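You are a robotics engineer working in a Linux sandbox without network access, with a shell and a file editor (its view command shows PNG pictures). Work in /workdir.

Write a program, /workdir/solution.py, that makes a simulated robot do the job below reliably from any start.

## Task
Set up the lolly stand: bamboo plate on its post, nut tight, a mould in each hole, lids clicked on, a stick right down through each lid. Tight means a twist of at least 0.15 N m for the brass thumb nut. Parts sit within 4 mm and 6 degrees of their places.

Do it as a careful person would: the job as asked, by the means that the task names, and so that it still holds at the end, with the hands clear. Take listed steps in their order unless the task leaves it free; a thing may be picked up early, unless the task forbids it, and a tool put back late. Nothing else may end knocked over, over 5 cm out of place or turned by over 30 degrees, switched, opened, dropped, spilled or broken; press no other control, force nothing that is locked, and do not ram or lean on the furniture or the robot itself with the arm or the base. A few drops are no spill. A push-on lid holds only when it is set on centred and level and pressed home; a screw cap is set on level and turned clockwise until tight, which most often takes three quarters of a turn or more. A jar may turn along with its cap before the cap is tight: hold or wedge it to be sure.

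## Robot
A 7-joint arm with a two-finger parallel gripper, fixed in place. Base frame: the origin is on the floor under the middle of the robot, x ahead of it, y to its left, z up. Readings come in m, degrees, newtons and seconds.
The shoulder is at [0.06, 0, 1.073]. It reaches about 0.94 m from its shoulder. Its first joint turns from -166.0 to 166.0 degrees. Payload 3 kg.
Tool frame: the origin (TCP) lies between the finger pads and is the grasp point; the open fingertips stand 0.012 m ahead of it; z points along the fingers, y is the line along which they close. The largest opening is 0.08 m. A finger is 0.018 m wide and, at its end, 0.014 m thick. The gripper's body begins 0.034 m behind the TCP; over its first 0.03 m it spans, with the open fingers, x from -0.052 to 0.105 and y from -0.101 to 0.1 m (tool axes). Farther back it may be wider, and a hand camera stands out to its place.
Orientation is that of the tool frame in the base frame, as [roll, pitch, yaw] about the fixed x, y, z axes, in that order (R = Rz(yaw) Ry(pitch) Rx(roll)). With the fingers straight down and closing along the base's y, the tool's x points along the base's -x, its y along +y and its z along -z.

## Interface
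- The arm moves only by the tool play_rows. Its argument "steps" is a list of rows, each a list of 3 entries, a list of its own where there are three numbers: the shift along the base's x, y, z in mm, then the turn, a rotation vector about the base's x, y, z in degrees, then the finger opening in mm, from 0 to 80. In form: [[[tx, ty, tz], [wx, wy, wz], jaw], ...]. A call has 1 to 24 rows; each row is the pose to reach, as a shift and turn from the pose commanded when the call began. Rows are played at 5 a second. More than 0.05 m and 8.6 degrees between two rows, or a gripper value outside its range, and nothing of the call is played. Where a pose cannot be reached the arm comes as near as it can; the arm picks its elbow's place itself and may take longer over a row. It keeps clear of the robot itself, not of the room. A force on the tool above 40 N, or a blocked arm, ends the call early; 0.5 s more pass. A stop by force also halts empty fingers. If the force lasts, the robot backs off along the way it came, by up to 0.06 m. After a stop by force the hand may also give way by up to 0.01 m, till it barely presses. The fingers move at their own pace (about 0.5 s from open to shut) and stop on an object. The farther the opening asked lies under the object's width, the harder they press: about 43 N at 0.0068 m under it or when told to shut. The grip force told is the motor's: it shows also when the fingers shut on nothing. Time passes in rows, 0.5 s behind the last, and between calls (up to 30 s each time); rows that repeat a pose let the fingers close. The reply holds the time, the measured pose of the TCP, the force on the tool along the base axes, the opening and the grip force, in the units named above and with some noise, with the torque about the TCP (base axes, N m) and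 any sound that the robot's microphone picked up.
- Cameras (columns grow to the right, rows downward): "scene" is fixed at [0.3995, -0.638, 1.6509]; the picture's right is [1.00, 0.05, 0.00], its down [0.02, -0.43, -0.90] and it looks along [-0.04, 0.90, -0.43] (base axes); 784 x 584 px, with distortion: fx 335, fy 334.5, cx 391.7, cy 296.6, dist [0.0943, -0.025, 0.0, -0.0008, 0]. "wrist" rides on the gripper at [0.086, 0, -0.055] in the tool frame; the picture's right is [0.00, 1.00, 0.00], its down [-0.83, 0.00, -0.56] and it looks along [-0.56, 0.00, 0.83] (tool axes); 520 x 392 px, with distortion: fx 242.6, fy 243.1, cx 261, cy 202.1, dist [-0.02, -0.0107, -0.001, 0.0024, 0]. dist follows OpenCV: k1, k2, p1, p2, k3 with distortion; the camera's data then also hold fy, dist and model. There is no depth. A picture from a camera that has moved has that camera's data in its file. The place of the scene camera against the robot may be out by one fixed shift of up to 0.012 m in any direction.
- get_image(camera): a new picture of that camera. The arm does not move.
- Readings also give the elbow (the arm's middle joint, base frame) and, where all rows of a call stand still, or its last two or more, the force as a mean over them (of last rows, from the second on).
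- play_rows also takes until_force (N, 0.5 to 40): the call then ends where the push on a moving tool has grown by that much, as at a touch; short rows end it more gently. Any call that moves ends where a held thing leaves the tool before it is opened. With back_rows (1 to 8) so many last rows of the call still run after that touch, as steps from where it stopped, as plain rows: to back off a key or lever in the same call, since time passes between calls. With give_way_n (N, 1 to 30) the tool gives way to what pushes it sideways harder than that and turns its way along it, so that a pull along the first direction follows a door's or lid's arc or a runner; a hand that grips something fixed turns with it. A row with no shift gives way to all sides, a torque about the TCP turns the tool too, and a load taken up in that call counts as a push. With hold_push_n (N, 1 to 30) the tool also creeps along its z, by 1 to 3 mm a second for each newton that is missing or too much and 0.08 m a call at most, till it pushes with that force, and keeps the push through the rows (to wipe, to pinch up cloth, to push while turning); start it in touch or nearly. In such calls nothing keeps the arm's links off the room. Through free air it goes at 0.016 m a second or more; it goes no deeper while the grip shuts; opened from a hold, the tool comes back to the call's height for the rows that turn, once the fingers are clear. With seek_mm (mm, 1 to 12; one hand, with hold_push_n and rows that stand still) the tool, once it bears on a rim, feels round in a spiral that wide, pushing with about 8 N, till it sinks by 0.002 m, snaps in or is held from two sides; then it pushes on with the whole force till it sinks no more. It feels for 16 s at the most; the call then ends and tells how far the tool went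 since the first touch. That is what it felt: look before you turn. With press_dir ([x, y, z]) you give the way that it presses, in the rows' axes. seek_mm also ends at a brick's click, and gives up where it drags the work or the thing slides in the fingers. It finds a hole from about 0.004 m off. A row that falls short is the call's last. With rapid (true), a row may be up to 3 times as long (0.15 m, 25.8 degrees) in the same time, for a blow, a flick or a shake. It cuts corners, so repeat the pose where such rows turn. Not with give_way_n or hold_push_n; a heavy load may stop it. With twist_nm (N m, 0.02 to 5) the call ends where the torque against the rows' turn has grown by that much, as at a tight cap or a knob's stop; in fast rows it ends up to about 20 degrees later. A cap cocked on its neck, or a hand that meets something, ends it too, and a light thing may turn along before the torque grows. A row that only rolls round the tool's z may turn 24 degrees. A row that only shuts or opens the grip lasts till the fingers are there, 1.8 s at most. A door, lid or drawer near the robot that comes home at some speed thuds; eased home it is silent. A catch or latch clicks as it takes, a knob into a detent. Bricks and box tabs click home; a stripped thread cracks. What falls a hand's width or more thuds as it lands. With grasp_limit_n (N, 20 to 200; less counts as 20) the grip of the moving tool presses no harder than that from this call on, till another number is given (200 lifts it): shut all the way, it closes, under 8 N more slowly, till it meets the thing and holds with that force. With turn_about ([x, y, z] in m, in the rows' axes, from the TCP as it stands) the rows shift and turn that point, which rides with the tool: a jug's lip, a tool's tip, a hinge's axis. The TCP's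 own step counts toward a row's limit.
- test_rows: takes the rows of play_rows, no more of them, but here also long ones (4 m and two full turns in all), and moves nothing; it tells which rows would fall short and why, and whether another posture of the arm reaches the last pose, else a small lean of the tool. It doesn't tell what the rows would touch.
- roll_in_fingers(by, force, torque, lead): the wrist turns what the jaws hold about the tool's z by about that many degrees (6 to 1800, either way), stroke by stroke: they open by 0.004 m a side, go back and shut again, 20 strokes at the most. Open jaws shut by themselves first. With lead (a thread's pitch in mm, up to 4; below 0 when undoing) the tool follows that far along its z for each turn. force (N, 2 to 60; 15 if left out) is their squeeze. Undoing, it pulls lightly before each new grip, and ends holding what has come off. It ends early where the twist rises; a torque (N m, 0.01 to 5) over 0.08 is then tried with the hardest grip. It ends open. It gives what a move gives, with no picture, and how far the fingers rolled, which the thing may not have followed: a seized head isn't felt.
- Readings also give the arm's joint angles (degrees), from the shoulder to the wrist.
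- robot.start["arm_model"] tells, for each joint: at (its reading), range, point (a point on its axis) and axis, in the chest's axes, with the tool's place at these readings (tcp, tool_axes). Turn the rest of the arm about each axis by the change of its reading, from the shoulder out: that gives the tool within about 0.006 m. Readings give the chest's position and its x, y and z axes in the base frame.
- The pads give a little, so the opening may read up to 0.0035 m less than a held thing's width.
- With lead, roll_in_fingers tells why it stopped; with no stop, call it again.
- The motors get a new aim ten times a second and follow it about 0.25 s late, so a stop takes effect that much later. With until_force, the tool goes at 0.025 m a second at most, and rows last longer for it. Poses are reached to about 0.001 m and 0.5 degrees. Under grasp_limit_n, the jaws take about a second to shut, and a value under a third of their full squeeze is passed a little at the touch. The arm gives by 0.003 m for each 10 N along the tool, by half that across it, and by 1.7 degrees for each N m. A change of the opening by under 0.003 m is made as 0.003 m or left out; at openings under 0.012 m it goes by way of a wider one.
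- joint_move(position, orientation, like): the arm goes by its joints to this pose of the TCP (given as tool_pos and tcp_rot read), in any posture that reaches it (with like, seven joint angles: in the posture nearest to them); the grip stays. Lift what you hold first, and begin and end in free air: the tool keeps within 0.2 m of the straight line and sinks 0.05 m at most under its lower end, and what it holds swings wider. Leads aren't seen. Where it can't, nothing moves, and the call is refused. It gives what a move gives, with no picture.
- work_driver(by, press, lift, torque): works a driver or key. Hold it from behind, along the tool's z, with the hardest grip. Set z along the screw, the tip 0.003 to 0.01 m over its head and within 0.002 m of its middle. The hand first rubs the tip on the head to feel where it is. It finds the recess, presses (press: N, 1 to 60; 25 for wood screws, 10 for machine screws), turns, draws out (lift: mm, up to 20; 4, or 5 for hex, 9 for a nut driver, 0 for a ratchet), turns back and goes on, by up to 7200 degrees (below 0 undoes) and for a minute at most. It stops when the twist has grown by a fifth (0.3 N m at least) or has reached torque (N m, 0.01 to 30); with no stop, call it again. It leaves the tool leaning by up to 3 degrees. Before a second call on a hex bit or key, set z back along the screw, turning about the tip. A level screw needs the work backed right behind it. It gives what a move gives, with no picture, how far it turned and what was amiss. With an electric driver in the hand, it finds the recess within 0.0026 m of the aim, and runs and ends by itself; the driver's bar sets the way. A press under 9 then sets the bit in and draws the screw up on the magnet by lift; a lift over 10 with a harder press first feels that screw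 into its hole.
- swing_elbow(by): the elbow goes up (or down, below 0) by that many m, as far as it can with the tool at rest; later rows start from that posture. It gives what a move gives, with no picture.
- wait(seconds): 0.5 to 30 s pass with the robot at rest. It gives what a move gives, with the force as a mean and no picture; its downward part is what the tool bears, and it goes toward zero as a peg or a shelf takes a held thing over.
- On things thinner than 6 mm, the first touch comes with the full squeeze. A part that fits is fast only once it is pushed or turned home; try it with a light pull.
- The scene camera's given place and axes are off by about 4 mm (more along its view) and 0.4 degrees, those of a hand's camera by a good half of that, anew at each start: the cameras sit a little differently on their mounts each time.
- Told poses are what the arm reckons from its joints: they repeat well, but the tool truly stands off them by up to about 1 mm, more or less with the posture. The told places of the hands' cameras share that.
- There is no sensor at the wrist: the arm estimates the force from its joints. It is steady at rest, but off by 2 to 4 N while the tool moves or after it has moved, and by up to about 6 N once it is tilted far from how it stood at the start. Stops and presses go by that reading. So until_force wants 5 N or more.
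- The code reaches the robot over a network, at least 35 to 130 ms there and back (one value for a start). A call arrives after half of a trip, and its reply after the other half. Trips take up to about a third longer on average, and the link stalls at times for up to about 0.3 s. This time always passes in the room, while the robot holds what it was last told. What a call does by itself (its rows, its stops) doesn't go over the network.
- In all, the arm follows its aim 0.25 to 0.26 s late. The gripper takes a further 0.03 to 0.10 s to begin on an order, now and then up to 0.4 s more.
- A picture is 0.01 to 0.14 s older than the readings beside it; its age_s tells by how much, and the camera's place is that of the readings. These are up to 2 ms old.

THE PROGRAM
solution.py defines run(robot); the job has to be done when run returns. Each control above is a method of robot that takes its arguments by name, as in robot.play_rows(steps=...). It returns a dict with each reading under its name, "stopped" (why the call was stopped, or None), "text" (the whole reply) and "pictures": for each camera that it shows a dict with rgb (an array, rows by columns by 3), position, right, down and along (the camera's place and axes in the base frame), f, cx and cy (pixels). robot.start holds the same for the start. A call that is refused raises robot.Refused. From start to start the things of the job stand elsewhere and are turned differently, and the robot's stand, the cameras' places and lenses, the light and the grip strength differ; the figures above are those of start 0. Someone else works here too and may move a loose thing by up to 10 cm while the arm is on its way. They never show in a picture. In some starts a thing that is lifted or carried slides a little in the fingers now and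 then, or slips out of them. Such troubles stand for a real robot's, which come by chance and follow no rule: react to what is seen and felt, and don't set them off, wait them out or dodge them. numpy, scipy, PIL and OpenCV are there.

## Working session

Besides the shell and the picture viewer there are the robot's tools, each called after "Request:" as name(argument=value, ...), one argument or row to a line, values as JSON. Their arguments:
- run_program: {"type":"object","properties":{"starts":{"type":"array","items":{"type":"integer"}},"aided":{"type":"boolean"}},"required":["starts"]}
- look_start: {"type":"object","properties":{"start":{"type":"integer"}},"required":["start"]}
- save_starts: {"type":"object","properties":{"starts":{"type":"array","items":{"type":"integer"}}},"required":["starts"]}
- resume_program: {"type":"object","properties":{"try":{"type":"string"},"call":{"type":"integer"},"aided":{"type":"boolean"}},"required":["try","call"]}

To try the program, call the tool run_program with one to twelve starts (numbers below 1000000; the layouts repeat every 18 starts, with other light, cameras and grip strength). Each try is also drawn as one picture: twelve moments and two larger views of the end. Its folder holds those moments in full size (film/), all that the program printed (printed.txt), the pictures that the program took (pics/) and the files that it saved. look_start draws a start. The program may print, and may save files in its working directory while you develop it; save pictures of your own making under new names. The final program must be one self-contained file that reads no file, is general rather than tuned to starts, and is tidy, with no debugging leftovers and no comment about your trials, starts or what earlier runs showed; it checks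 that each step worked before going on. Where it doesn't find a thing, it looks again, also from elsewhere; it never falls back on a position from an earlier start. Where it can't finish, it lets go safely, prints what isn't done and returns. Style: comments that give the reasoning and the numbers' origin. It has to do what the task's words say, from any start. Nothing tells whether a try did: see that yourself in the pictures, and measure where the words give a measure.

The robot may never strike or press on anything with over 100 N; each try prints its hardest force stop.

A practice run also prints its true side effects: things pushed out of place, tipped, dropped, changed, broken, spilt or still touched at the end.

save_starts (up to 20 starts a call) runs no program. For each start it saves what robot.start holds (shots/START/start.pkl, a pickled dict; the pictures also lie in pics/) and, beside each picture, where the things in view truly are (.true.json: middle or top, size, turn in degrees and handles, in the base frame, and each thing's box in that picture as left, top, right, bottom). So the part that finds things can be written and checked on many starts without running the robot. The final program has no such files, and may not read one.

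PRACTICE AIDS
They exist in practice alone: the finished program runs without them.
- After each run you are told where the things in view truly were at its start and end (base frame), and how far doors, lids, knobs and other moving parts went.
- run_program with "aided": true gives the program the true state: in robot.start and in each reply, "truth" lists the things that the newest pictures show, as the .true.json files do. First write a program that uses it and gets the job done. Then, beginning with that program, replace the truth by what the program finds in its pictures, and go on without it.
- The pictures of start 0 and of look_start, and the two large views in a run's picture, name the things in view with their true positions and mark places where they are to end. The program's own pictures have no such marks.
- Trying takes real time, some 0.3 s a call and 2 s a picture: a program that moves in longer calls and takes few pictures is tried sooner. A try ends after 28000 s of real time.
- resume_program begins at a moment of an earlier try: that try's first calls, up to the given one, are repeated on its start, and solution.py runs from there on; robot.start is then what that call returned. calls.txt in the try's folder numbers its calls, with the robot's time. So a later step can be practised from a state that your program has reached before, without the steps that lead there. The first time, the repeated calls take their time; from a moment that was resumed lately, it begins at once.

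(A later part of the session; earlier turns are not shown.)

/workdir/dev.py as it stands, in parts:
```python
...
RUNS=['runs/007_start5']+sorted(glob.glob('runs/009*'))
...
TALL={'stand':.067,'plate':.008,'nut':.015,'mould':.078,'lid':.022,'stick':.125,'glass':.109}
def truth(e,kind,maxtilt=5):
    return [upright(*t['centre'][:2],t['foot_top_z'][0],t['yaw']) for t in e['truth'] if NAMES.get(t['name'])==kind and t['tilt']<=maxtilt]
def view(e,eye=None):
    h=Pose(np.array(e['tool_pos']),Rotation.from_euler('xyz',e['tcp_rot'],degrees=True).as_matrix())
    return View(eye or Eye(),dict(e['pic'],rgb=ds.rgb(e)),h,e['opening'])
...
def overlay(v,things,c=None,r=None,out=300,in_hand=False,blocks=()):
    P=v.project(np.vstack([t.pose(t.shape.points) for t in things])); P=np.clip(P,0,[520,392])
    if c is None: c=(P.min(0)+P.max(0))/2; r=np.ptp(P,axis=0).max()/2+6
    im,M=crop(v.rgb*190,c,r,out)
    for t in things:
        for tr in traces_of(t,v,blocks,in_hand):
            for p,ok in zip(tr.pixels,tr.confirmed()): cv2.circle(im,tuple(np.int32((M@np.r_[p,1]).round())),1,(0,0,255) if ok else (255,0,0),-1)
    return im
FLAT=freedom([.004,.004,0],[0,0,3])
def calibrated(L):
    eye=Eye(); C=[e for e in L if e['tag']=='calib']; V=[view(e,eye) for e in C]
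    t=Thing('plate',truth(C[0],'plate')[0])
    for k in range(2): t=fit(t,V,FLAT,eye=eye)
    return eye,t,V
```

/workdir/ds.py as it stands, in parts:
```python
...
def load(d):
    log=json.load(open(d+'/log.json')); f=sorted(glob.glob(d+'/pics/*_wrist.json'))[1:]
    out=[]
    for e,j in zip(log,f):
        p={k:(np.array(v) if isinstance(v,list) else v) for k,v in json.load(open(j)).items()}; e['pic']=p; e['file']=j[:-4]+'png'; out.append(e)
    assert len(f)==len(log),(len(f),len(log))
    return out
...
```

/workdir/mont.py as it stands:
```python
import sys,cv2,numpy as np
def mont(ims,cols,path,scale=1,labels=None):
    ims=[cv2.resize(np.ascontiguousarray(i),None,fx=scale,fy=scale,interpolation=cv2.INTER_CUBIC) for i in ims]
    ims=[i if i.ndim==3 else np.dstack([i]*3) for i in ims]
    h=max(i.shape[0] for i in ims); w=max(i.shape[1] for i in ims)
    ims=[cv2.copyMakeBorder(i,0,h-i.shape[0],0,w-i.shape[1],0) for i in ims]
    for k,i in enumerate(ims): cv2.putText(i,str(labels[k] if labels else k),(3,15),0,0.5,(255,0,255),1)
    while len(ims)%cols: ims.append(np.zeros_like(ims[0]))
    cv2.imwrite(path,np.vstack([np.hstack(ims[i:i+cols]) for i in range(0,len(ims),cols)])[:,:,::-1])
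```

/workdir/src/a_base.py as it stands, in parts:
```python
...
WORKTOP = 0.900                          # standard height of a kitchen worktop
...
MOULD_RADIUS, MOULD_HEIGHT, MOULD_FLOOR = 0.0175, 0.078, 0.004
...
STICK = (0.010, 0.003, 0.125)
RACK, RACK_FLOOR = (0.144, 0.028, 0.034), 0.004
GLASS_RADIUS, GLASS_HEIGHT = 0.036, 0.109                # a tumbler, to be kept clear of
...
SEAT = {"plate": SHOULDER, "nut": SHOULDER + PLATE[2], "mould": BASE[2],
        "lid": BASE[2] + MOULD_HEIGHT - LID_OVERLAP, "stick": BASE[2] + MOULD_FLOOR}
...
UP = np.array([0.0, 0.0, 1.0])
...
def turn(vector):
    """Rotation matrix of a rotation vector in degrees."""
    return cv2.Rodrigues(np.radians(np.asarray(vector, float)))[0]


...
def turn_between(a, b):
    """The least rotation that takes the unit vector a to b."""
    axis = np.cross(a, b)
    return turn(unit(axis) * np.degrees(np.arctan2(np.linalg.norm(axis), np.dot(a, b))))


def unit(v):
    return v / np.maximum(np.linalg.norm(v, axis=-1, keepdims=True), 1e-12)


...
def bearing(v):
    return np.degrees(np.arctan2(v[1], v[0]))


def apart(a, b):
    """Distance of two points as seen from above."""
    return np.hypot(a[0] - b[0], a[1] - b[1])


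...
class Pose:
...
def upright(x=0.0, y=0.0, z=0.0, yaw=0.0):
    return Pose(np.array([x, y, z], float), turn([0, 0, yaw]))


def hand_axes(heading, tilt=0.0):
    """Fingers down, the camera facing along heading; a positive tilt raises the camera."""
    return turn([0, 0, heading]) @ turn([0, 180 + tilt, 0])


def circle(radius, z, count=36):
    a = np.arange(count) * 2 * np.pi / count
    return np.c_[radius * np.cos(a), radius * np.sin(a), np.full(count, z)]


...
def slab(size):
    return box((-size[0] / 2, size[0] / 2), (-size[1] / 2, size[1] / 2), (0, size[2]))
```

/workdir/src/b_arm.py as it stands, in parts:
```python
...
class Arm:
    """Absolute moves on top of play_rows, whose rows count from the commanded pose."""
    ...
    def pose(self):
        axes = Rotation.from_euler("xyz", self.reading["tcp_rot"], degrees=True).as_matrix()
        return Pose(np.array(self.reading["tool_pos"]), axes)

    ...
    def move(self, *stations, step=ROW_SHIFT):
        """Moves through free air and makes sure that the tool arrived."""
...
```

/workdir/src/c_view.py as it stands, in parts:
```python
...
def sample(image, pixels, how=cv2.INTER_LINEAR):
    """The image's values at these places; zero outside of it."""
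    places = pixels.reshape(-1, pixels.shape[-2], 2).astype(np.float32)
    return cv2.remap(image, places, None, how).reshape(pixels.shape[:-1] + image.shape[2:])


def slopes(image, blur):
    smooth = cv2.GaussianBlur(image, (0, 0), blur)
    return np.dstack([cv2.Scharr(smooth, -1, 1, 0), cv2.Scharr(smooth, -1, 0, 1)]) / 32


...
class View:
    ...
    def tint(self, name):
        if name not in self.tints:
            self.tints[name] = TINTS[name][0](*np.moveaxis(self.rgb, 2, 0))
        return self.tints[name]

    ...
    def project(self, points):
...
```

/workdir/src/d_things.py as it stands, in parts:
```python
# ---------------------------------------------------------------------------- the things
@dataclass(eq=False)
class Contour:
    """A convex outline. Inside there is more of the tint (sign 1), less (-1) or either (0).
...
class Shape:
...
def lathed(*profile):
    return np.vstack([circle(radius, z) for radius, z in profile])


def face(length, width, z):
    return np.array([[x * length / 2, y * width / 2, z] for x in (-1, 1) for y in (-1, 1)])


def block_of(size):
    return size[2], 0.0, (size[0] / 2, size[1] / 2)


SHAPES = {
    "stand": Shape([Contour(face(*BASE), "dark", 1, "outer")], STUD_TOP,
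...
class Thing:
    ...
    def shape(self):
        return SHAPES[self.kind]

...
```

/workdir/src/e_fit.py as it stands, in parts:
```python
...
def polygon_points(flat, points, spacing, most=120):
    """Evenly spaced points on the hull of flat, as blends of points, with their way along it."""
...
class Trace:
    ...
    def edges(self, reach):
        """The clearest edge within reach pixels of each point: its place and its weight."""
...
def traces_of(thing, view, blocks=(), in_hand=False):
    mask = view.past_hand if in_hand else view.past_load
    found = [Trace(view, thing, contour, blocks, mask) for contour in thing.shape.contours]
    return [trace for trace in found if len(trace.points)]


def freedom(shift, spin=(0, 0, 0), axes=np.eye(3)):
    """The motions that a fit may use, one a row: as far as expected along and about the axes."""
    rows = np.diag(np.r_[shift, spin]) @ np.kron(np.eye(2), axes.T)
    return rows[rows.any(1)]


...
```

View /workdir/v/m.png

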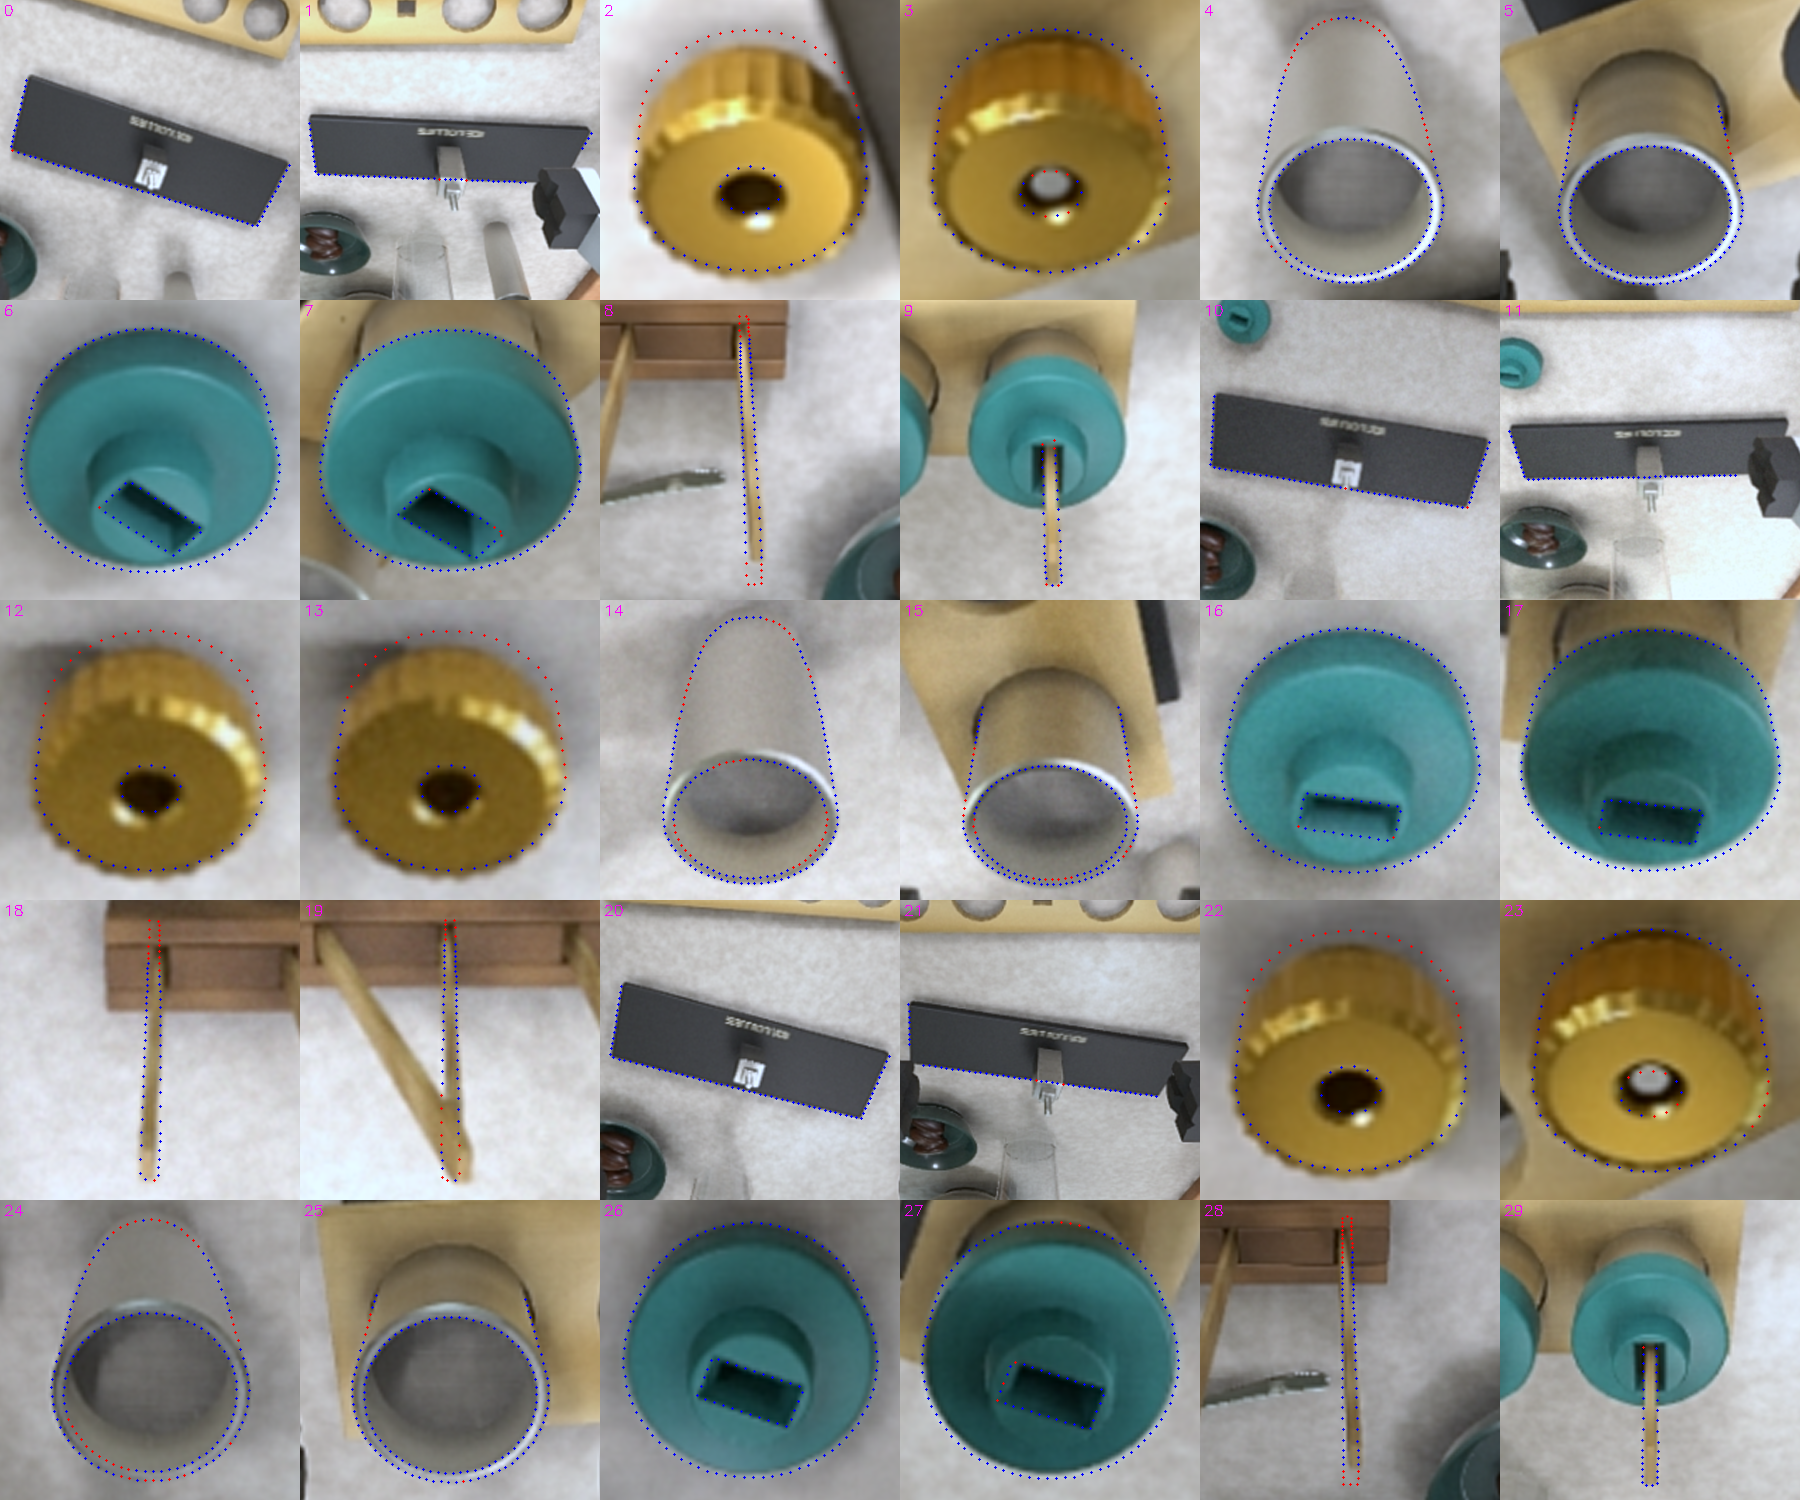

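```bash
cd /workdir && cat > t2.py <<'E'
from dev import *
from scipy.optimize import minimize
cv2.setNumThreads(1)
kind=sys.argv[1]
data=[]
for d in RUNS:
    L=ds.load(d); eye,t,V=calibrated(L)
    for i,e in enumerate(L):
        if kind=='stand': ok=e['tag'] in('calib','survey','start') and i<7
        else: ok=e['tag'] in (kind+' pre',kind+' grip',kind+' placed') or (kind=='nut' and e['tag']=='calib')
        if not ok or (kind in('lid','mould') and (i//6)%2): continue
        v=view(e,eye); T=truth(e,kind,1)
        if not T: continue
        q=min(T,key=lambda q:apart(q.p,v.hand.p))
        if e['tag'].startswith(kind) and apart(q.p,v.hand.p)>.05: continue
        B=[b for k in TALL for o in truth(e,k) if not(k==kind and apart(o.p,q.p)<.002) and apart(o.p,q.p)<.11 for b in Thing(k,o).blocks]
        if fit(Thing(kind,q),[v],FLAT,B,3).support>.5: data.append((v,q,B))
def setup(x):
    x=np.array(x)/1000; S=SHAPES[kind]
    if kind=='stand': S.contours=[Contour(np.vstack([face(x[0],x[1],x[2]),face(x[0],x[1],x[3])]),'dark')]
    if kind=='nut': S.contours=[Contour(lathed((.008,0),(x[0],x[1]),(x[0],x[2]),(.0117,.015)),'brass'),Contour(circle(x[3],x[4]),'dark',1,'mark')]
    if kind=='lid': S.contours=[Contour(lathed((x[0],x[7]),(x[1],x[2])),'teal'),Contour(lathed((.01,.012),(x[3],.022)),'teal'),Contour(face(x[4],x[5],x[6]),'dark',0,'mark')]
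    if kind=='mould': S.contours=[Contour(lathed((x[0],0),(x[1],.008),(x[2],.025),(x[3],.045),(x[4],x[5])),'dark',0),Contour(circle(x[6],x[7]),'dark',1,'mark')]
x0={'stand':[243.5,71.5,1,9],'nut':[13.2,5,14,3.3,14],'lid':[21,21,12,9.2,15,7,22,0],'mould':[11,14.5,16.5,17.5,17.5,77.5,15.3,78]}[kind]
def ev(x,show=False):
    setup(x); r=[];b=[];s=[]
    for v,q,B in data:
        t=fit(Thing(kind,q),[v],FLAT,B,2); b.append((v.hand.R.T@(t.pose.p-q.p))[:2]*1000); s.append(t.support)
        m=np.concatenate([((tr.edges(2.5)[0]-tr.pixels)*tr.normals).sum(1) for tr in traces_of(t,v,B)]); r.append(np.log1p((m/.5)**2).mean())
    b=np.array(b)
    if show: print(kind,len(data),np.array(x),np.mean(r).round(3),b.mean(0),b.std(0),np.mean(s).round(2),flush=True)
    return np.mean(r)+.2*b[:,0].mean()**2
ev(x0,True)
r=minimize(ev,x0,method='Nelder-Mead',options=dict(maxfev=130,initial_simplex=np.vstack([x0,x0-.6*np.eye(len(x0))])))
ev(r.x,True)
E
export OMP_NUM_THREADS=1; (python t2.py nut; python t2.py lid) & (python t2.py stand; python t2.py mould); wait
```

```text
stand 43 [243.5  71.5   1.    9. ] 0.378 [-0.48 -0.05] [0.71 1.04] 0.98
nut 34 [13.2  5.  14.   3.3 14. ] 1.404 [0.11 0.23] [0.86 0.64] 0.85
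stand 43 [243.87  71.7    3.01   8.69] 0.14 [ 0.01 -0.01] [0.55 0.94] 0.98
mould 42 [11.  14.5 16.5 17.5 17.5 77.5 15.3 78. ] 1.118 [-0.35  0.11] [0.78 0.67] 0.84
nut 34 [12.32  4.31 13.9   3.26 14.94] 0.994 [0.46 0.08] [0.55 0.63] 0.93
lid 42 [21.  21.  12.   9.2 15.   7.  22.   0. ] 1.129 [-0.76  0.06] [0.6  0.47] 0.96
mould 42 [10.28 13.62 17.21 17.31 17.38 77.41 15.34 78.56] 0.999 [-0.02  0.14] [0.69 0.66] 0.85
lid 42 [20.21 20.42 12.08  9.65 14.64  7.46 22.66 -0.15] 0.402 [-0.08  0.1 ] [0.57 0.51] 0.97
```

```bash
cd /workdir && python - <<'E'
import re
s=open('src/d_things.py').read()
a=s.index('SHAPES = {'); b=s.index('@dataclass(eq=False)\nclass Thing')
s=s[:a]+'''# The outlines are those that the camera sees, with the parts' rounded edges taken off.
SHAPES = {
    "stand": Shape([Contour(np.vstack([face(*BASE[:2], z) for z in (0.003, 0.0087)]), "dark")],
                   STUD_TOP, [block_of(BASE), block_of((POST_WIDTH, POST_WIDTH, SHOULDER)),
                              (STUD_TOP, 0.006)]),
    "plate": Shape([Contour(face(*PLATE), "straw", 1, "outer")]
                   + [Contour(circle(HOLE_RADIUS, PLATE[2]) + [x, 0, 0], "straw", -1, "inner")
                      for x in HOLES], PLATE[2], [block_of(PLATE)]),
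    "nut": Shape([Contour(lathed((0.008, 0), (0.0125, 0.0045), (0.0125, 0.014),
                                 (0.0117, NUT_HEIGHT)), "brass"),
                  Contour(circle(0.0033, NUT_HEIGHT), "dark", 1, "mark")],
                 NUT_HEIGHT, [(NUT_HEIGHT, NUT_RADIUS)]),
    "mould": Shape([Contour(lathed((0.0103, 0), (0.0137, 0.008), (0.0172, 0.025),
                                   (0.0174, 0.0774)), "dark", 0),
                    Contour(circle(0.0153, 0.0785), "dark", 1, "mark")],
                   MOULD_HEIGHT, [(MOULD_HEIGHT, MOULD_RADIUS)], 4),
    "lid": Shape([Contour(lathed((0.0203, 0), (0.0203, 0.012)), "teal"),
                  Contour(lathed((0.010, 0.012), (0.0096, LID_HEIGHT)), "teal"),
                  Contour(face(0.0146, 0.0074, 0.0225), "dark", 0, "mark")],
                 LID_HEIGHT, [(0.013, LID_RADIUS), (LID_HEIGHT, 0.010)], 4),
    "stick": Shape([Contour(np.vstack([face(width, STICK[1], z) for width, z in (
        (0.005, 0), (STICK[0], 0.004), (STICK[0], STICK[2] - 0.004), (0.005, STICK[2]))]),
        "straw")], STICK[2], [block_of(STICK)], 4),
    "rack": Shape([Contour(slab(RACK), "brown")], RACK[2], [block_of(RACK)]),
    "glass": Shape([Contour(circle(GLASS_RADIUS, GLASS_HEIGHT), "dark", 0, "mark")],
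                   GLASS_HEIGHT, [(GLASS_HEIGHT, GLASS_RADIUS)]),
}


'''+s[b:]
open('src/d_things.py','w').write(s)
E
cat > t3.py <<'E'
from dev import *
from scipy.optimize import minimize
data=[];G=[]
for d in RUNS:
    L=ds.load(d); eye,t,V=calibrated(L)
    T=max((truth(e,'stick') for e in L[:5]),key=len); q=upright(*np.mean([t.p for t in T],0)[:2],.9,T[0].yaw+90)
    data.append(([view(e,eye) for i,e in enumerate(L) if i==1 or e['tag']=='stick pre'][:3],q))
    g=[(view(e,eye),truth(e,'glass')) for e in L[1:4]]; gq=[truth(e,'glass') for e in L]; gq=[x for x in gq if x]
    if gq: G.append(([a for a,b in g],gq[0][0]))
def ev(x,show=False):
    x=np.array(x)/1000; SHAPES['rack'].contours=[Contour(slab(x),'brown')]; r=[]
    for V,q in data:
        t=fit(Thing('rack',q),V,FLAT,(),5)
        m=np.concatenate([((tr.edges(5)[0]-tr.pixels)*tr.normals).sum(1) for v in V for tr in traces_of(t,v)]); r.append(np.log1p((m/1)**2).mean())
        if show: print(round(t.support,2),(t.pose.p-q.p)*1000); ims.append(overlay(V[1],[t]))
    return np.mean(r)
x0=np.array([150,28,28.]); ims=[]
r=minimize(ev,x0,method='Nelder-Mead',options=dict(maxfev=70,initial_simplex=np.vstack([x0,x0-3*np.eye(3)]))); print(r.x,r.fun); ev(r.x,True)
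for V,q in G:
    t=fit(Thing('glass',q),V,FLAT,(),4); print('glass',t.support,(t.pose.p-q.p)*1000); ims.append(overlay(V[1],[t]))
mont(ims,6,'v/m.png')
E
python t3.py
```

```text
[150.57  26.75  26.75] 0.4401368494162464
0.74 [ 3.25 -4.05  0.  ]
0.73 [-3.91  3.26  0.  ]
0.74 [-3.66  2.95  0.  ]
0.74 [-4.17  3.3   0.  ]
0.75 [-0.28  4.23  0.  ]
0.73 [-5.16  0.25  0.  ]
0.75 [-0.74  5.99  0.  ]
glass 0.7 [1.06 7.83 0.  ]
glass 0.9104477611940298 [-0.07 -1.02  0.  ]
glass 0.6901408450704225 [-0.24 -3.01  0.  ]
glass 0.735632183908046 [-0.97 -0.44  0.  ]
glass 0.9375 [-1.12 -0.58  0.  ]
glass 0.9230769230769231 [-0.66 -1.72  0.  ]
glass 0.8181818181818182 [-2.56 -0.36  0.  ]
```

View /workdir/v/m.png

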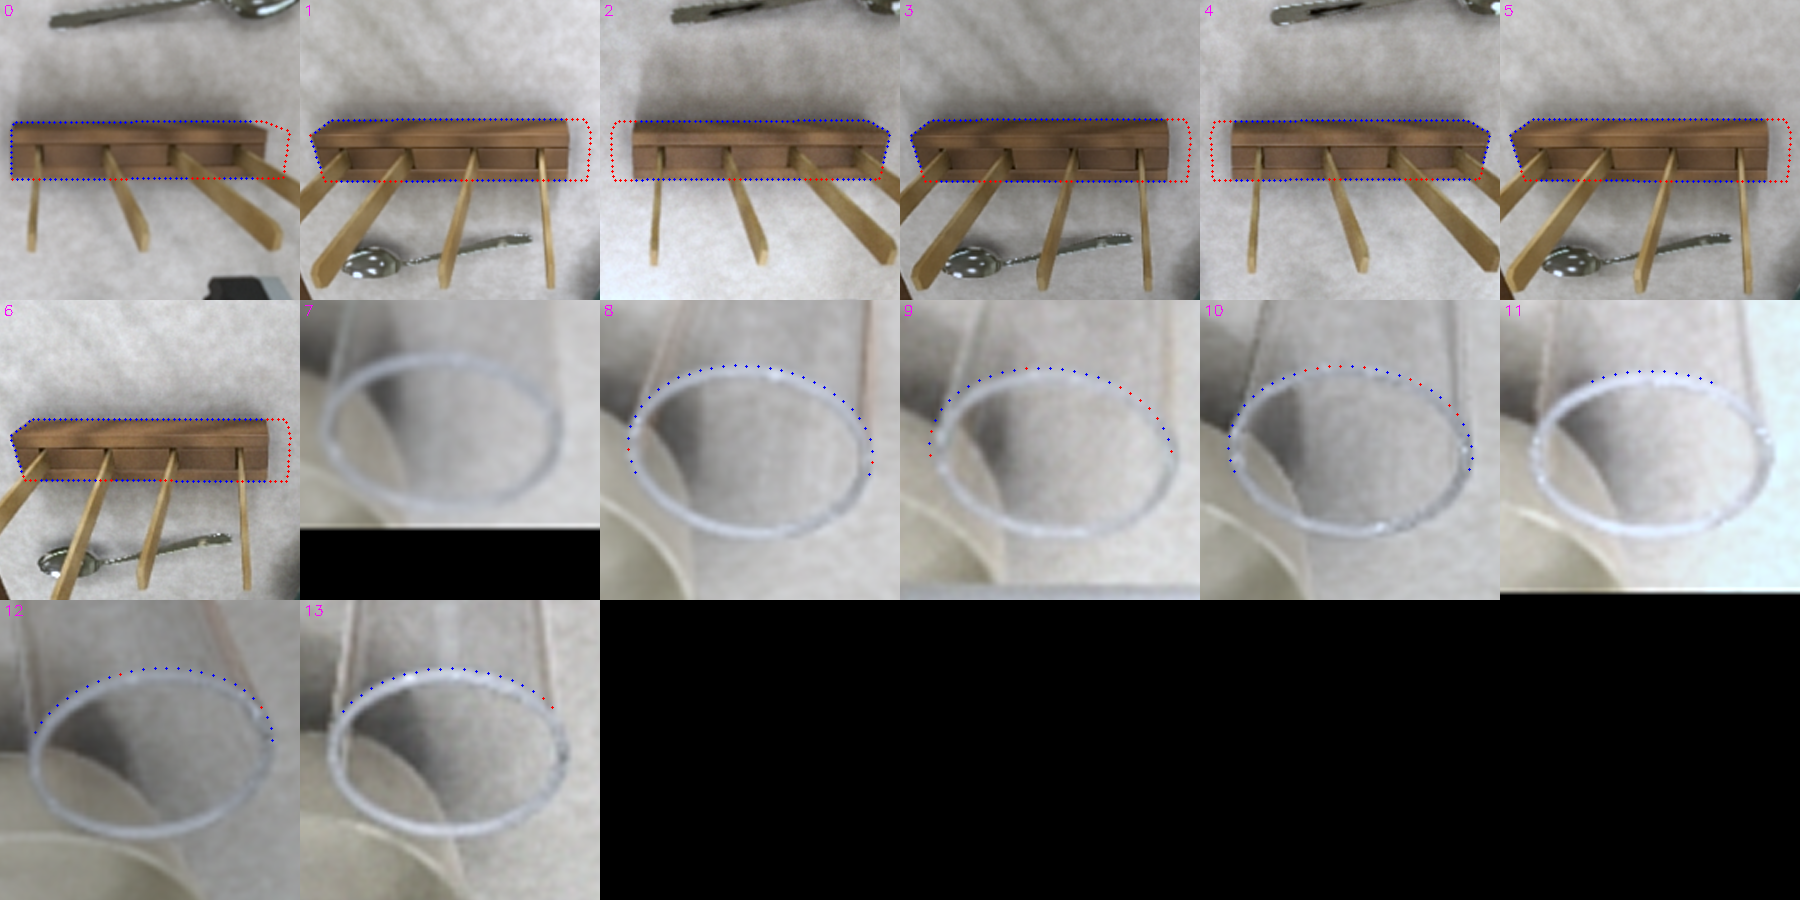

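```bash
cd /workdir && sed -i 's/RACK, RACK_FLOOR = (0.144, 0.028, 0.034), 0.004/RACK, RACK_FLOOR = (0.139, 0.027, 0.027), 0.004/' src/a_base.py && cat > src/f_find.py <<'E'
# ---------------------------------------------------------------------------- finding
ON_WORKTOP = freedom([0.004, 0.004, 0], [0, 0, 4])
FOUND = 0.6         # least support of a thing that is there; clutter gives about 0.4


@dataclass(eq=False)
class Rest:
    """A way in which a thing rests on the worktop, and how it is searched for."""
    kind: str
    level: float            # height at which its outline is seen
    cell: float             # grid of the search
    yaws: range = range(1)
    outlines: int = 1       # so many of its contours lie at that level
    pitch: float = 0.0
    foot: float = 0.0       # height of its origin

    def pose(self, x, y, yaw):
        return upright(x, y, WORKTOP + self.foot, yaw) @ Pose(np.zeros(3), turn([0, self.pitch, 0]))


STANDING = {rest.kind: rest for rest in (
    Rest("stand", 0.006, 0.003, range(0, 180, 3)),
    Rest("plate", 0.006, 0.003, range(0, 180, 3), outlines=5),
    Rest("nut", 0.010, 0.0015),
    Rest("lid", 0.007, 0.002),
    Rest("mould", MOULD_HEIGHT, 0.001, outlines=2),
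    Rest("glass", GLASS_HEIGHT, 0.0012))}


class Chart:
    """A square grid over the worktop, onto which pictures are laid at a chosen height."""

    def __init__(self, centre, radius, cell):
        self.cell, self.size = cell, 8 * int(radius / cell / 4)
        self.corner = np.asarray(centre[:2]) - cell * self.size / 2

    def place(self, row, column):
        return self.corner + self.cell * np.stack([column, row], -1)

    def pixels(self, view, z):
        """Where each cell is in the picture; every eighth is projected, the rest blended."""
        coarse = self.place(*np.mgrid[3.5:self.size:8, 3.5:self.size:8])
        pixels = view.project(np.dstack([coarse, np.full(coarse.shape[:2], z)]))
        return cv2.resize(np.float32(np.clip(pixels, -9000, 9000)), (self.size, self.size))

    def edge_field(self, views, contour, z):
        """The edges' directions summed over the views, and how many views see each cell.

        Where the sign is free the angle is doubled, so that opposite slopes add up.
        """
        field, seen = 0, 0
        for view in views:
            pixels = self.pixels(view, z)
            mask = cv2.erode(sample(view.past_load, pixels), np.ones((3, 3)))
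            slope = slopes(sample(view.tint(contour.tint), pixels), 0.9).view(np.complex64)[..., 0]
            way = slope / np.sqrt(np.abs(slope) ** 2 + TINTS[contour.tint][1] ** 2)
            field, seen = field + mask * (way if contour.sign else way * way), seen + mask
        return field, seen

    def stencil(self, contour, axes):
        """What edge_field shows round a thing with these axes in the middle cell."""
        points = contour.points @ axes.T / self.cell * [1, 1, 0]
        points, way = polygon_points(points[:, :2], points, 0.5, 1000)
        normals = way[:, 1] - 1j * way[:, 0]
        half = 1 + int(np.abs(points).max())
        stencil = np.zeros((2 * half + 1,) * 2, np.complex64)
        np.add.at(stencil, tuple(np.int32(points[:, 1::-1].round()).T + half),
                  -contour.sign * normals if contour.sign else normals ** 2)
        return stencil / len(points)


def guesses(rest, views, centre, radius, count):
    """The poses at which the thing's outline matches best."""
    def matched(image, stencil):
        return cv2.filter2D(image, -1, stencil, borderType=cv2.BORDER_CONSTANT)

    chart = Chart(centre, radius, rest.cell)
    contours = SHAPES[rest.kind].contours[:rest.outlines]
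    fields = [chart.edge_field(views, c, WORKTOP + rest.level) for c in contours]
    best, best_yaw = np.zeros((2, chart.size, chart.size), np.float32)
    for yaw in rest.yaws:
        stencils = [chart.stencil(c, rest.pose(0, 0, yaw).R) for c in contours]
        score = sum(matched(field.real, s.real) + matched(field.imag, s.imag)
                    for (field, _), s in zip(fields, stencils))
        score /= matched(fields[0][1], np.abs(stencils[0])) + 1     # more views, more trust
        best_yaw[score > best] = yaw
        best = np.maximum(best, score)
    peaks = np.argwhere((best == ndimage.maximum_filter(best, int(0.03 / rest.cell))) & (best > 0))
    peaks = sorted(map(tuple, peaks), key=lambda peak: -best[peak])[:count]
    return [rest.pose(*chart.place(*peak), best_yaw[peak]) for peak in peaks]


def find(rest, views, centre, radius, blocks=()):
    """The things that rest like this near centre, the surest first."""
    things = [fit(Thing(rest.kind, pose), views, ON_WORKTOP, blocks, search=3)
              for pose in guesses(rest, views, centre, radius, 2 * SHAPES[rest.kind].count + 2)]
    found = []
    for thing in sorted(things, key=lambda t: -t.support):
        if thing.support > FOUND and all(apart(thing.middle, t.middle) > 0.025 for t in found):
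            found.append(thing)
    return found


def thin_wood(views, centre, radius):
    """The points in space at which every view shows something narrow and straw-coloured."""
    chart, points = Chart(centre, radius, 0.002), []
    ridges = [cv2.morphologyEx(cv2.GaussianBlur(view.tint("straw"), (0, 0), 1.0),
                               cv2.MORPH_TOPHAT, np.ones((15, 15))) for view in views]
    ridges = [np.clip(ridge / 0.04 - 1, 0, 1) for ridge in ridges]      # grain stays under 0.04
    for z in WORKTOP + np.arange(0.002, SEAT["stick"] + STICK[2], 0.003):
        votes, seen = 0, 0
        for view, ridge in zip(views, ridges):
            pixels = chart.pixels(view, z)
            mask = sample(view.past_load, pixels)
            votes, seen = votes + mask * sample(ridge, pixels), seen + mask
        places = chart.place(*np.nonzero((votes > 1.5) & (votes > 0.7 * seen)))
        points.append(np.c_[places, np.full(len(places), z)])
    return np.vstack(points)


def longest_line(points, random):
    """Which of the points lie on the stick-long line that they fill best (RANSAC)."""
    best, filled = np.zeros(len(points), bool), 0
    for start in points[random.integers(len(points), size=300)]:
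        offsets = points - start
        distance = np.linalg.norm(offsets, axis=1)
        partners = np.flatnonzero((distance > 0.04) & (distance < STICK[2]))
        if len(partners):
            partner = random.choice(partners)
            along = offsets @ unit(offsets[partner])
            near = ((distance ** 2 - along ** 2 < 0.004 ** 2)
                    & (np.abs(along - distance[partner] / 2) < STICK[2]))
            fill = np.minimum(np.unique(along[near] // 0.005, return_counts=True)[1], 8).sum()
            if fill > filled:
                best, filled = near, fill
    return best


def fit_stick(pose, views, blocks, search=3):
    loose = freedom([0.003, 0.003, 0.005], [3, 3, 15], pose.R)
    return fit(Thing("stick", pose), views, loose, blocks, search)


def find_sticks(views, centre, radius, blocks=()):
    """Sticks in any attitude. Their lower end may be hidden, so they hang from the upper."""
    points, random, found = thin_wood(views, centre, radius), np.random.default_rng(0), []
    for block in blocks:
        points = points[block.distance(points) > 0.001]
    for _ in range(8):
        line = points[longest_line(points, random)] if len(points) else points
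        if len(line) < 20:
            break
        middle = line.mean(0)
        axis = np.linalg.svd(line - middle, full_matrices=False)[2][0]
        axis *= np.copysign(1, axis[2])
        foot = middle + axis * (((line - middle) @ axis).max() - STICK[2])
        stick = max((fit_stick(Pose(foot, turn_between(UP, axis) @ turn([0, 0, roll])),
                               views, blocks) for roll in range(0, 180, 30)),
                    key=lambda t: t.support)
        if stick.support > FOUND and all(np.linalg.norm(stick.middle - t.middle) > 0.008
                                         for t in found):
            found.append(stick)
        points = points[np.linalg.norm(np.cross(points - middle, axis), axis=1) > 0.009]
    return found
E
cat > t4.py <<'E'
from dev import *
import dev,time
dev.FOUND=0.3
for d in RUNS:
    L=ds.load(d); eye,t,V=calibrated(L); V=[view(e,eye) for e in L[1:4]]
    c=truth(L[2],'stand')[0].p; print(d)
    for kind in list(STANDING)+['stick']:
        T=[q for e in L[:7] for q in truth(e,kind)]; t0=time.time()
        F=find(STANDING[kind],V,c,.48) if kind!='stick' else find_sticks(V,c,.48)
        print('   ',kind,'%.1fs'%(time.time()-t0),' '.join('%.2f/%.0f'%(f.support,1000*min([np.linalg.norm(f.pose.p-q.p) for q in T]+[9])) for f in F))
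E
python t4.py
```

```text
runs/007_start5
    stand 0.8s 0.95/2 0.77/142 0.64/332 0.57/189
    plate 3.5s 1.00/2 0.66/53 0.63/49 0.55/137
    nut 0.1s 0.80/3
    lid 0.3s 0.89/2 0.84/2 0.82/1 0.82/1
    mould 0.5s 0.86/2 0.70/3 0.60/494 0.57/3 0.48/298 0.46/408 0.36/486 0.36/65 0.34/361 0.31/108
    glass 0.1s 0.95/9000 0.53/9000 0.40/9000
    stick 2.4s 0.60/221 0.65/247 0.66/203 0.45/294 0.40/238
runs/009_start1
    stand 1.0s 0.99/0 0.78/143 0.66/58 0.56/142
    plate 4.2s 1.00/0 0.68/51 0.66/51 0.54/135
    nut 0.2s 0.81/1
    lid 0.4s 0.85/1 0.82/0 0.82/1 0.79/1
    mould 0.7s 0.91/1 0.86/0 0.78/436 0.75/1 0.59/261 0.52/430 0.47/158 0.47/361 0.44/359 0.37/317
    glass 0.2s 0.90/1 0.49/201 0.48/140 0.42/243
    stick 3.4s 0.67/224 0.63/253 0.61/245 0.59/234 0.58/163 0.52/197
runs/009_start10
    stand 1.0s 0.97/1 0.69/45 0.64/171 0.60/192
    plate 4.2s 1.00/1 0.67/51 0.65/51 0.50/135
    nut 0.2s 0.80/2
    lid 0.4s 0.86/1 0.84/1 0.82/1 0.80/1
    mould 0.7s 0.85/1 0.79/0 0.68/1 0.60/437 0.53/309 0.42/408 0.41/362 0.34/245 0.30/443
    glass 0.2s 0.65/9000 0.54/9000 0.46/9000 0.40/9000
    stick 2.8s 0.62/236 0.61/278 0.65/181 0.61/251 0.59/280 0.83/49
runs/009_start15
    stand 0.9s 0.98/0 0.79/149 0.61/83 0.57/162
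    plate 3.9s 1.00/1 0.69/51 0.67/51 0.50/135
    nut 0.2s 0.86/1
    lid 0.3s 0.96/1 0.83/0 0.83/1 0.79/1
    mould 0.6s 0.80/0 0.72/1 0.60/2 0.54/491 0.52/431 0.44/163 0.43/313 0.37/129 0.34/487
    glass 0.2s 0.75/1 0.60/374 0.51/207 0.50/131
    stick 2.8s 0.63/235 0.61/272 0.61/243 0.41/216 0.59/271 0.38/275 0.58/191 0.63/259
runs/009_start17
    stand 0.8s 0.99/1 0.74/94 0.62/108 0.58/108
    plate 3.6s 1.00/1 0.64/51 0.64/51 0.50/135
    nut 0.2s 0.50/1
    lid 0.3s 0.84/1 0.83/1 0.83/1 0.83/2 0.39/479
    mould 0.6s 0.85/0 0.85/1 0.84/0 0.57/375 0.51/266 0.49/104 0.46/334 0.40/298 0.40/343 0.37/242
    glass 0.2s 0.91/9000 0.58/9000 0.46/9000 0.38/9000
    stick 3.1s 0.64/232 0.65/228 0.58/236 0.55/266 0.41/245 0.43/245 0.61/243 0.61/253
runs/009_start2
    stand 0.8s 0.98/1 0.73/183 0.56/193
    plate 3.7s 0.99/1 0.64/51 0.63/51 0.53/135
    nut 0.2s 0.91/1
    lid 0.4s 0.98/1 0.97/1 0.96/1 0.96/1
    mould 0.6s 0.89/1 0.85/1 0.80/0 0.74/1 0.49/177 0.45/269 0.44/459 0.39/212 0.39/401
    glass 0.2s 0.88/5 0.78/473 0.61/181
    stick 2.4s 0.61/274 0.61/237 0.65/251 0.54/198 0.63/280 0.58/366 0.63/258
runs/009_start3
    stand 0.9s 0.99/1 0.67/97 0.60/117 0.54/92
    plate 4.1s 1.00/0 0.65/51 0.63/51 0.50/135
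    nut 0.2s 0.88/1
    lid 0.4s 0.85/1 0.84/1 0.82/1 0.82/1
    mould 0.6s 0.85/1 0.84/0 0.80/0 0.73/1 0.53/408 0.52/238 0.52/349 0.44/317 0.40/32
    glass 0.2s 1.00/356 0.82/3 0.78/180 0.66/383
    stick 3.8s 0.67/234 0.52/251 0.65/263 0.65/241 0.59/238 0.42/265 0.33/73
```

```bash
cd /workdir && cat > src/x_log.py <<'E'


# ---------------------------------------------------------------------------- practice log
import json as _json, sys as _sys, traceback as _tb
class Logged:
    def __init__(s, robot):
        s.r = robot; s.start = robot.start; s.Refused = robot.Refused; s.last = robot.start; s.log = []; s.n = 0
        s.calls = open('rows.txt', 'w', buffering=1)
    def __getattr__(s, name):
        def call(**k):
            r = getattr(s.r, name)(**k); s.n += 1
            where = '>'.join(f.name for f in _tb.extract_stack()[:-1] if f.filename == _tb.extract_stack()[-1].filename and f.name not in ('run', '<listcomp>', 'look', 'play', '<module>'))
            if name == 'get_image':
                if k['camera'] == 'wrist':
                    s.log.append(dict(tag=where, n=s.n, truth=r.get('truth', []), tool_pos=s.last['tool_pos'], tcp_rot=s.last['tcp_rot'], opening=s.last['opening']))
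                    _json.dump(s.log, open('log.json', 'w'))
                print(s.n, 'PIC', len(s.log) - 1, where, file=s.calls)
            elif 'tool_pos' in r:
                s.last = r
                print(s.n, name[:4], where, {a: b for a, b in k.items() if a != 'steps'}, len(k.get('steps', [])), r['time_s'], r['tool_pos'], r['tcp_rot'], r['ft_force'], r['opening'], r['joint angles'],
                      (r['stopped'] or '')[:75], [l for l in r['text'].splitlines() if l.startswith('heard')], file=s.calls)
            else:
                print(s.n, name, where, r['text'][:300], file=s.calls)
            return r
        return call
_run = run
def run(robot):
    out = _sys.stdout; _sys.stdout = open('out.txt', 'w', buffering=1)
    try: _run(Logged(robot))
    except Exception: print(_tb.format_exc())
    _sys.stdout = out; print(open('out.txt').read()[-300:])
E
cat > src/x_survey.py <<'E'
def run(robot):
    a=Arm(robot); a.jaw=.08
    def look(): return robot.get_image(camera='wrist')['truth']
    T=look(); az=bearing(a.aim.p-a.shoulder); p=np.r_[a.aim.p[:2],1.25]
    for d in (-60,0,60):
        a.move(Pose(p,hand_axes(az+d))); T+=look()
    T+=robot.start['truth']
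    pl=np.array([t['centre'] for t in T if t['name']=='bamboo plate'][0]); az=bearing(pl-a.shoulder)
    for d in (180,90,0,-70):
        a.move(Pose(np.r_[pl[:2],1.06],hand_axes(az+d))); look()
    r0=apart(pl,a.shoulder)
    def arc(r,b,z,t): return Pose(np.r_[a.shoulder[:2]+r*turn([0,0,b])[:2,0],z],hand_axes(b,t))
    for r,ds in ((r0,(-26,0,26)),(min(r0+.21,.71),(30,15,0,-15,-30))):
        for d in ds: a.move(arc(r,az+d,1.17,12)); T+=look()
    for name in ('lolly stick',):
        c=np.mean([t['centre'] for t in T if t['name']==name],0); b=bearing(c-a.shoulder)
        for dx,dy in ((-.03,-.09),(.07,-.04),(.07,.09),(-.03,.04)):
            a.move(Pose(np.r_[c[:2],1.13]+turn([0,0,b])@[dx,dy,0],hand_axes(b,15))); look()
E
cat src/a_base.py src/b_arm.py src/x_survey.py src/x_log.py > solution.py; python -c "import solution"
```

```text
(no output)
```

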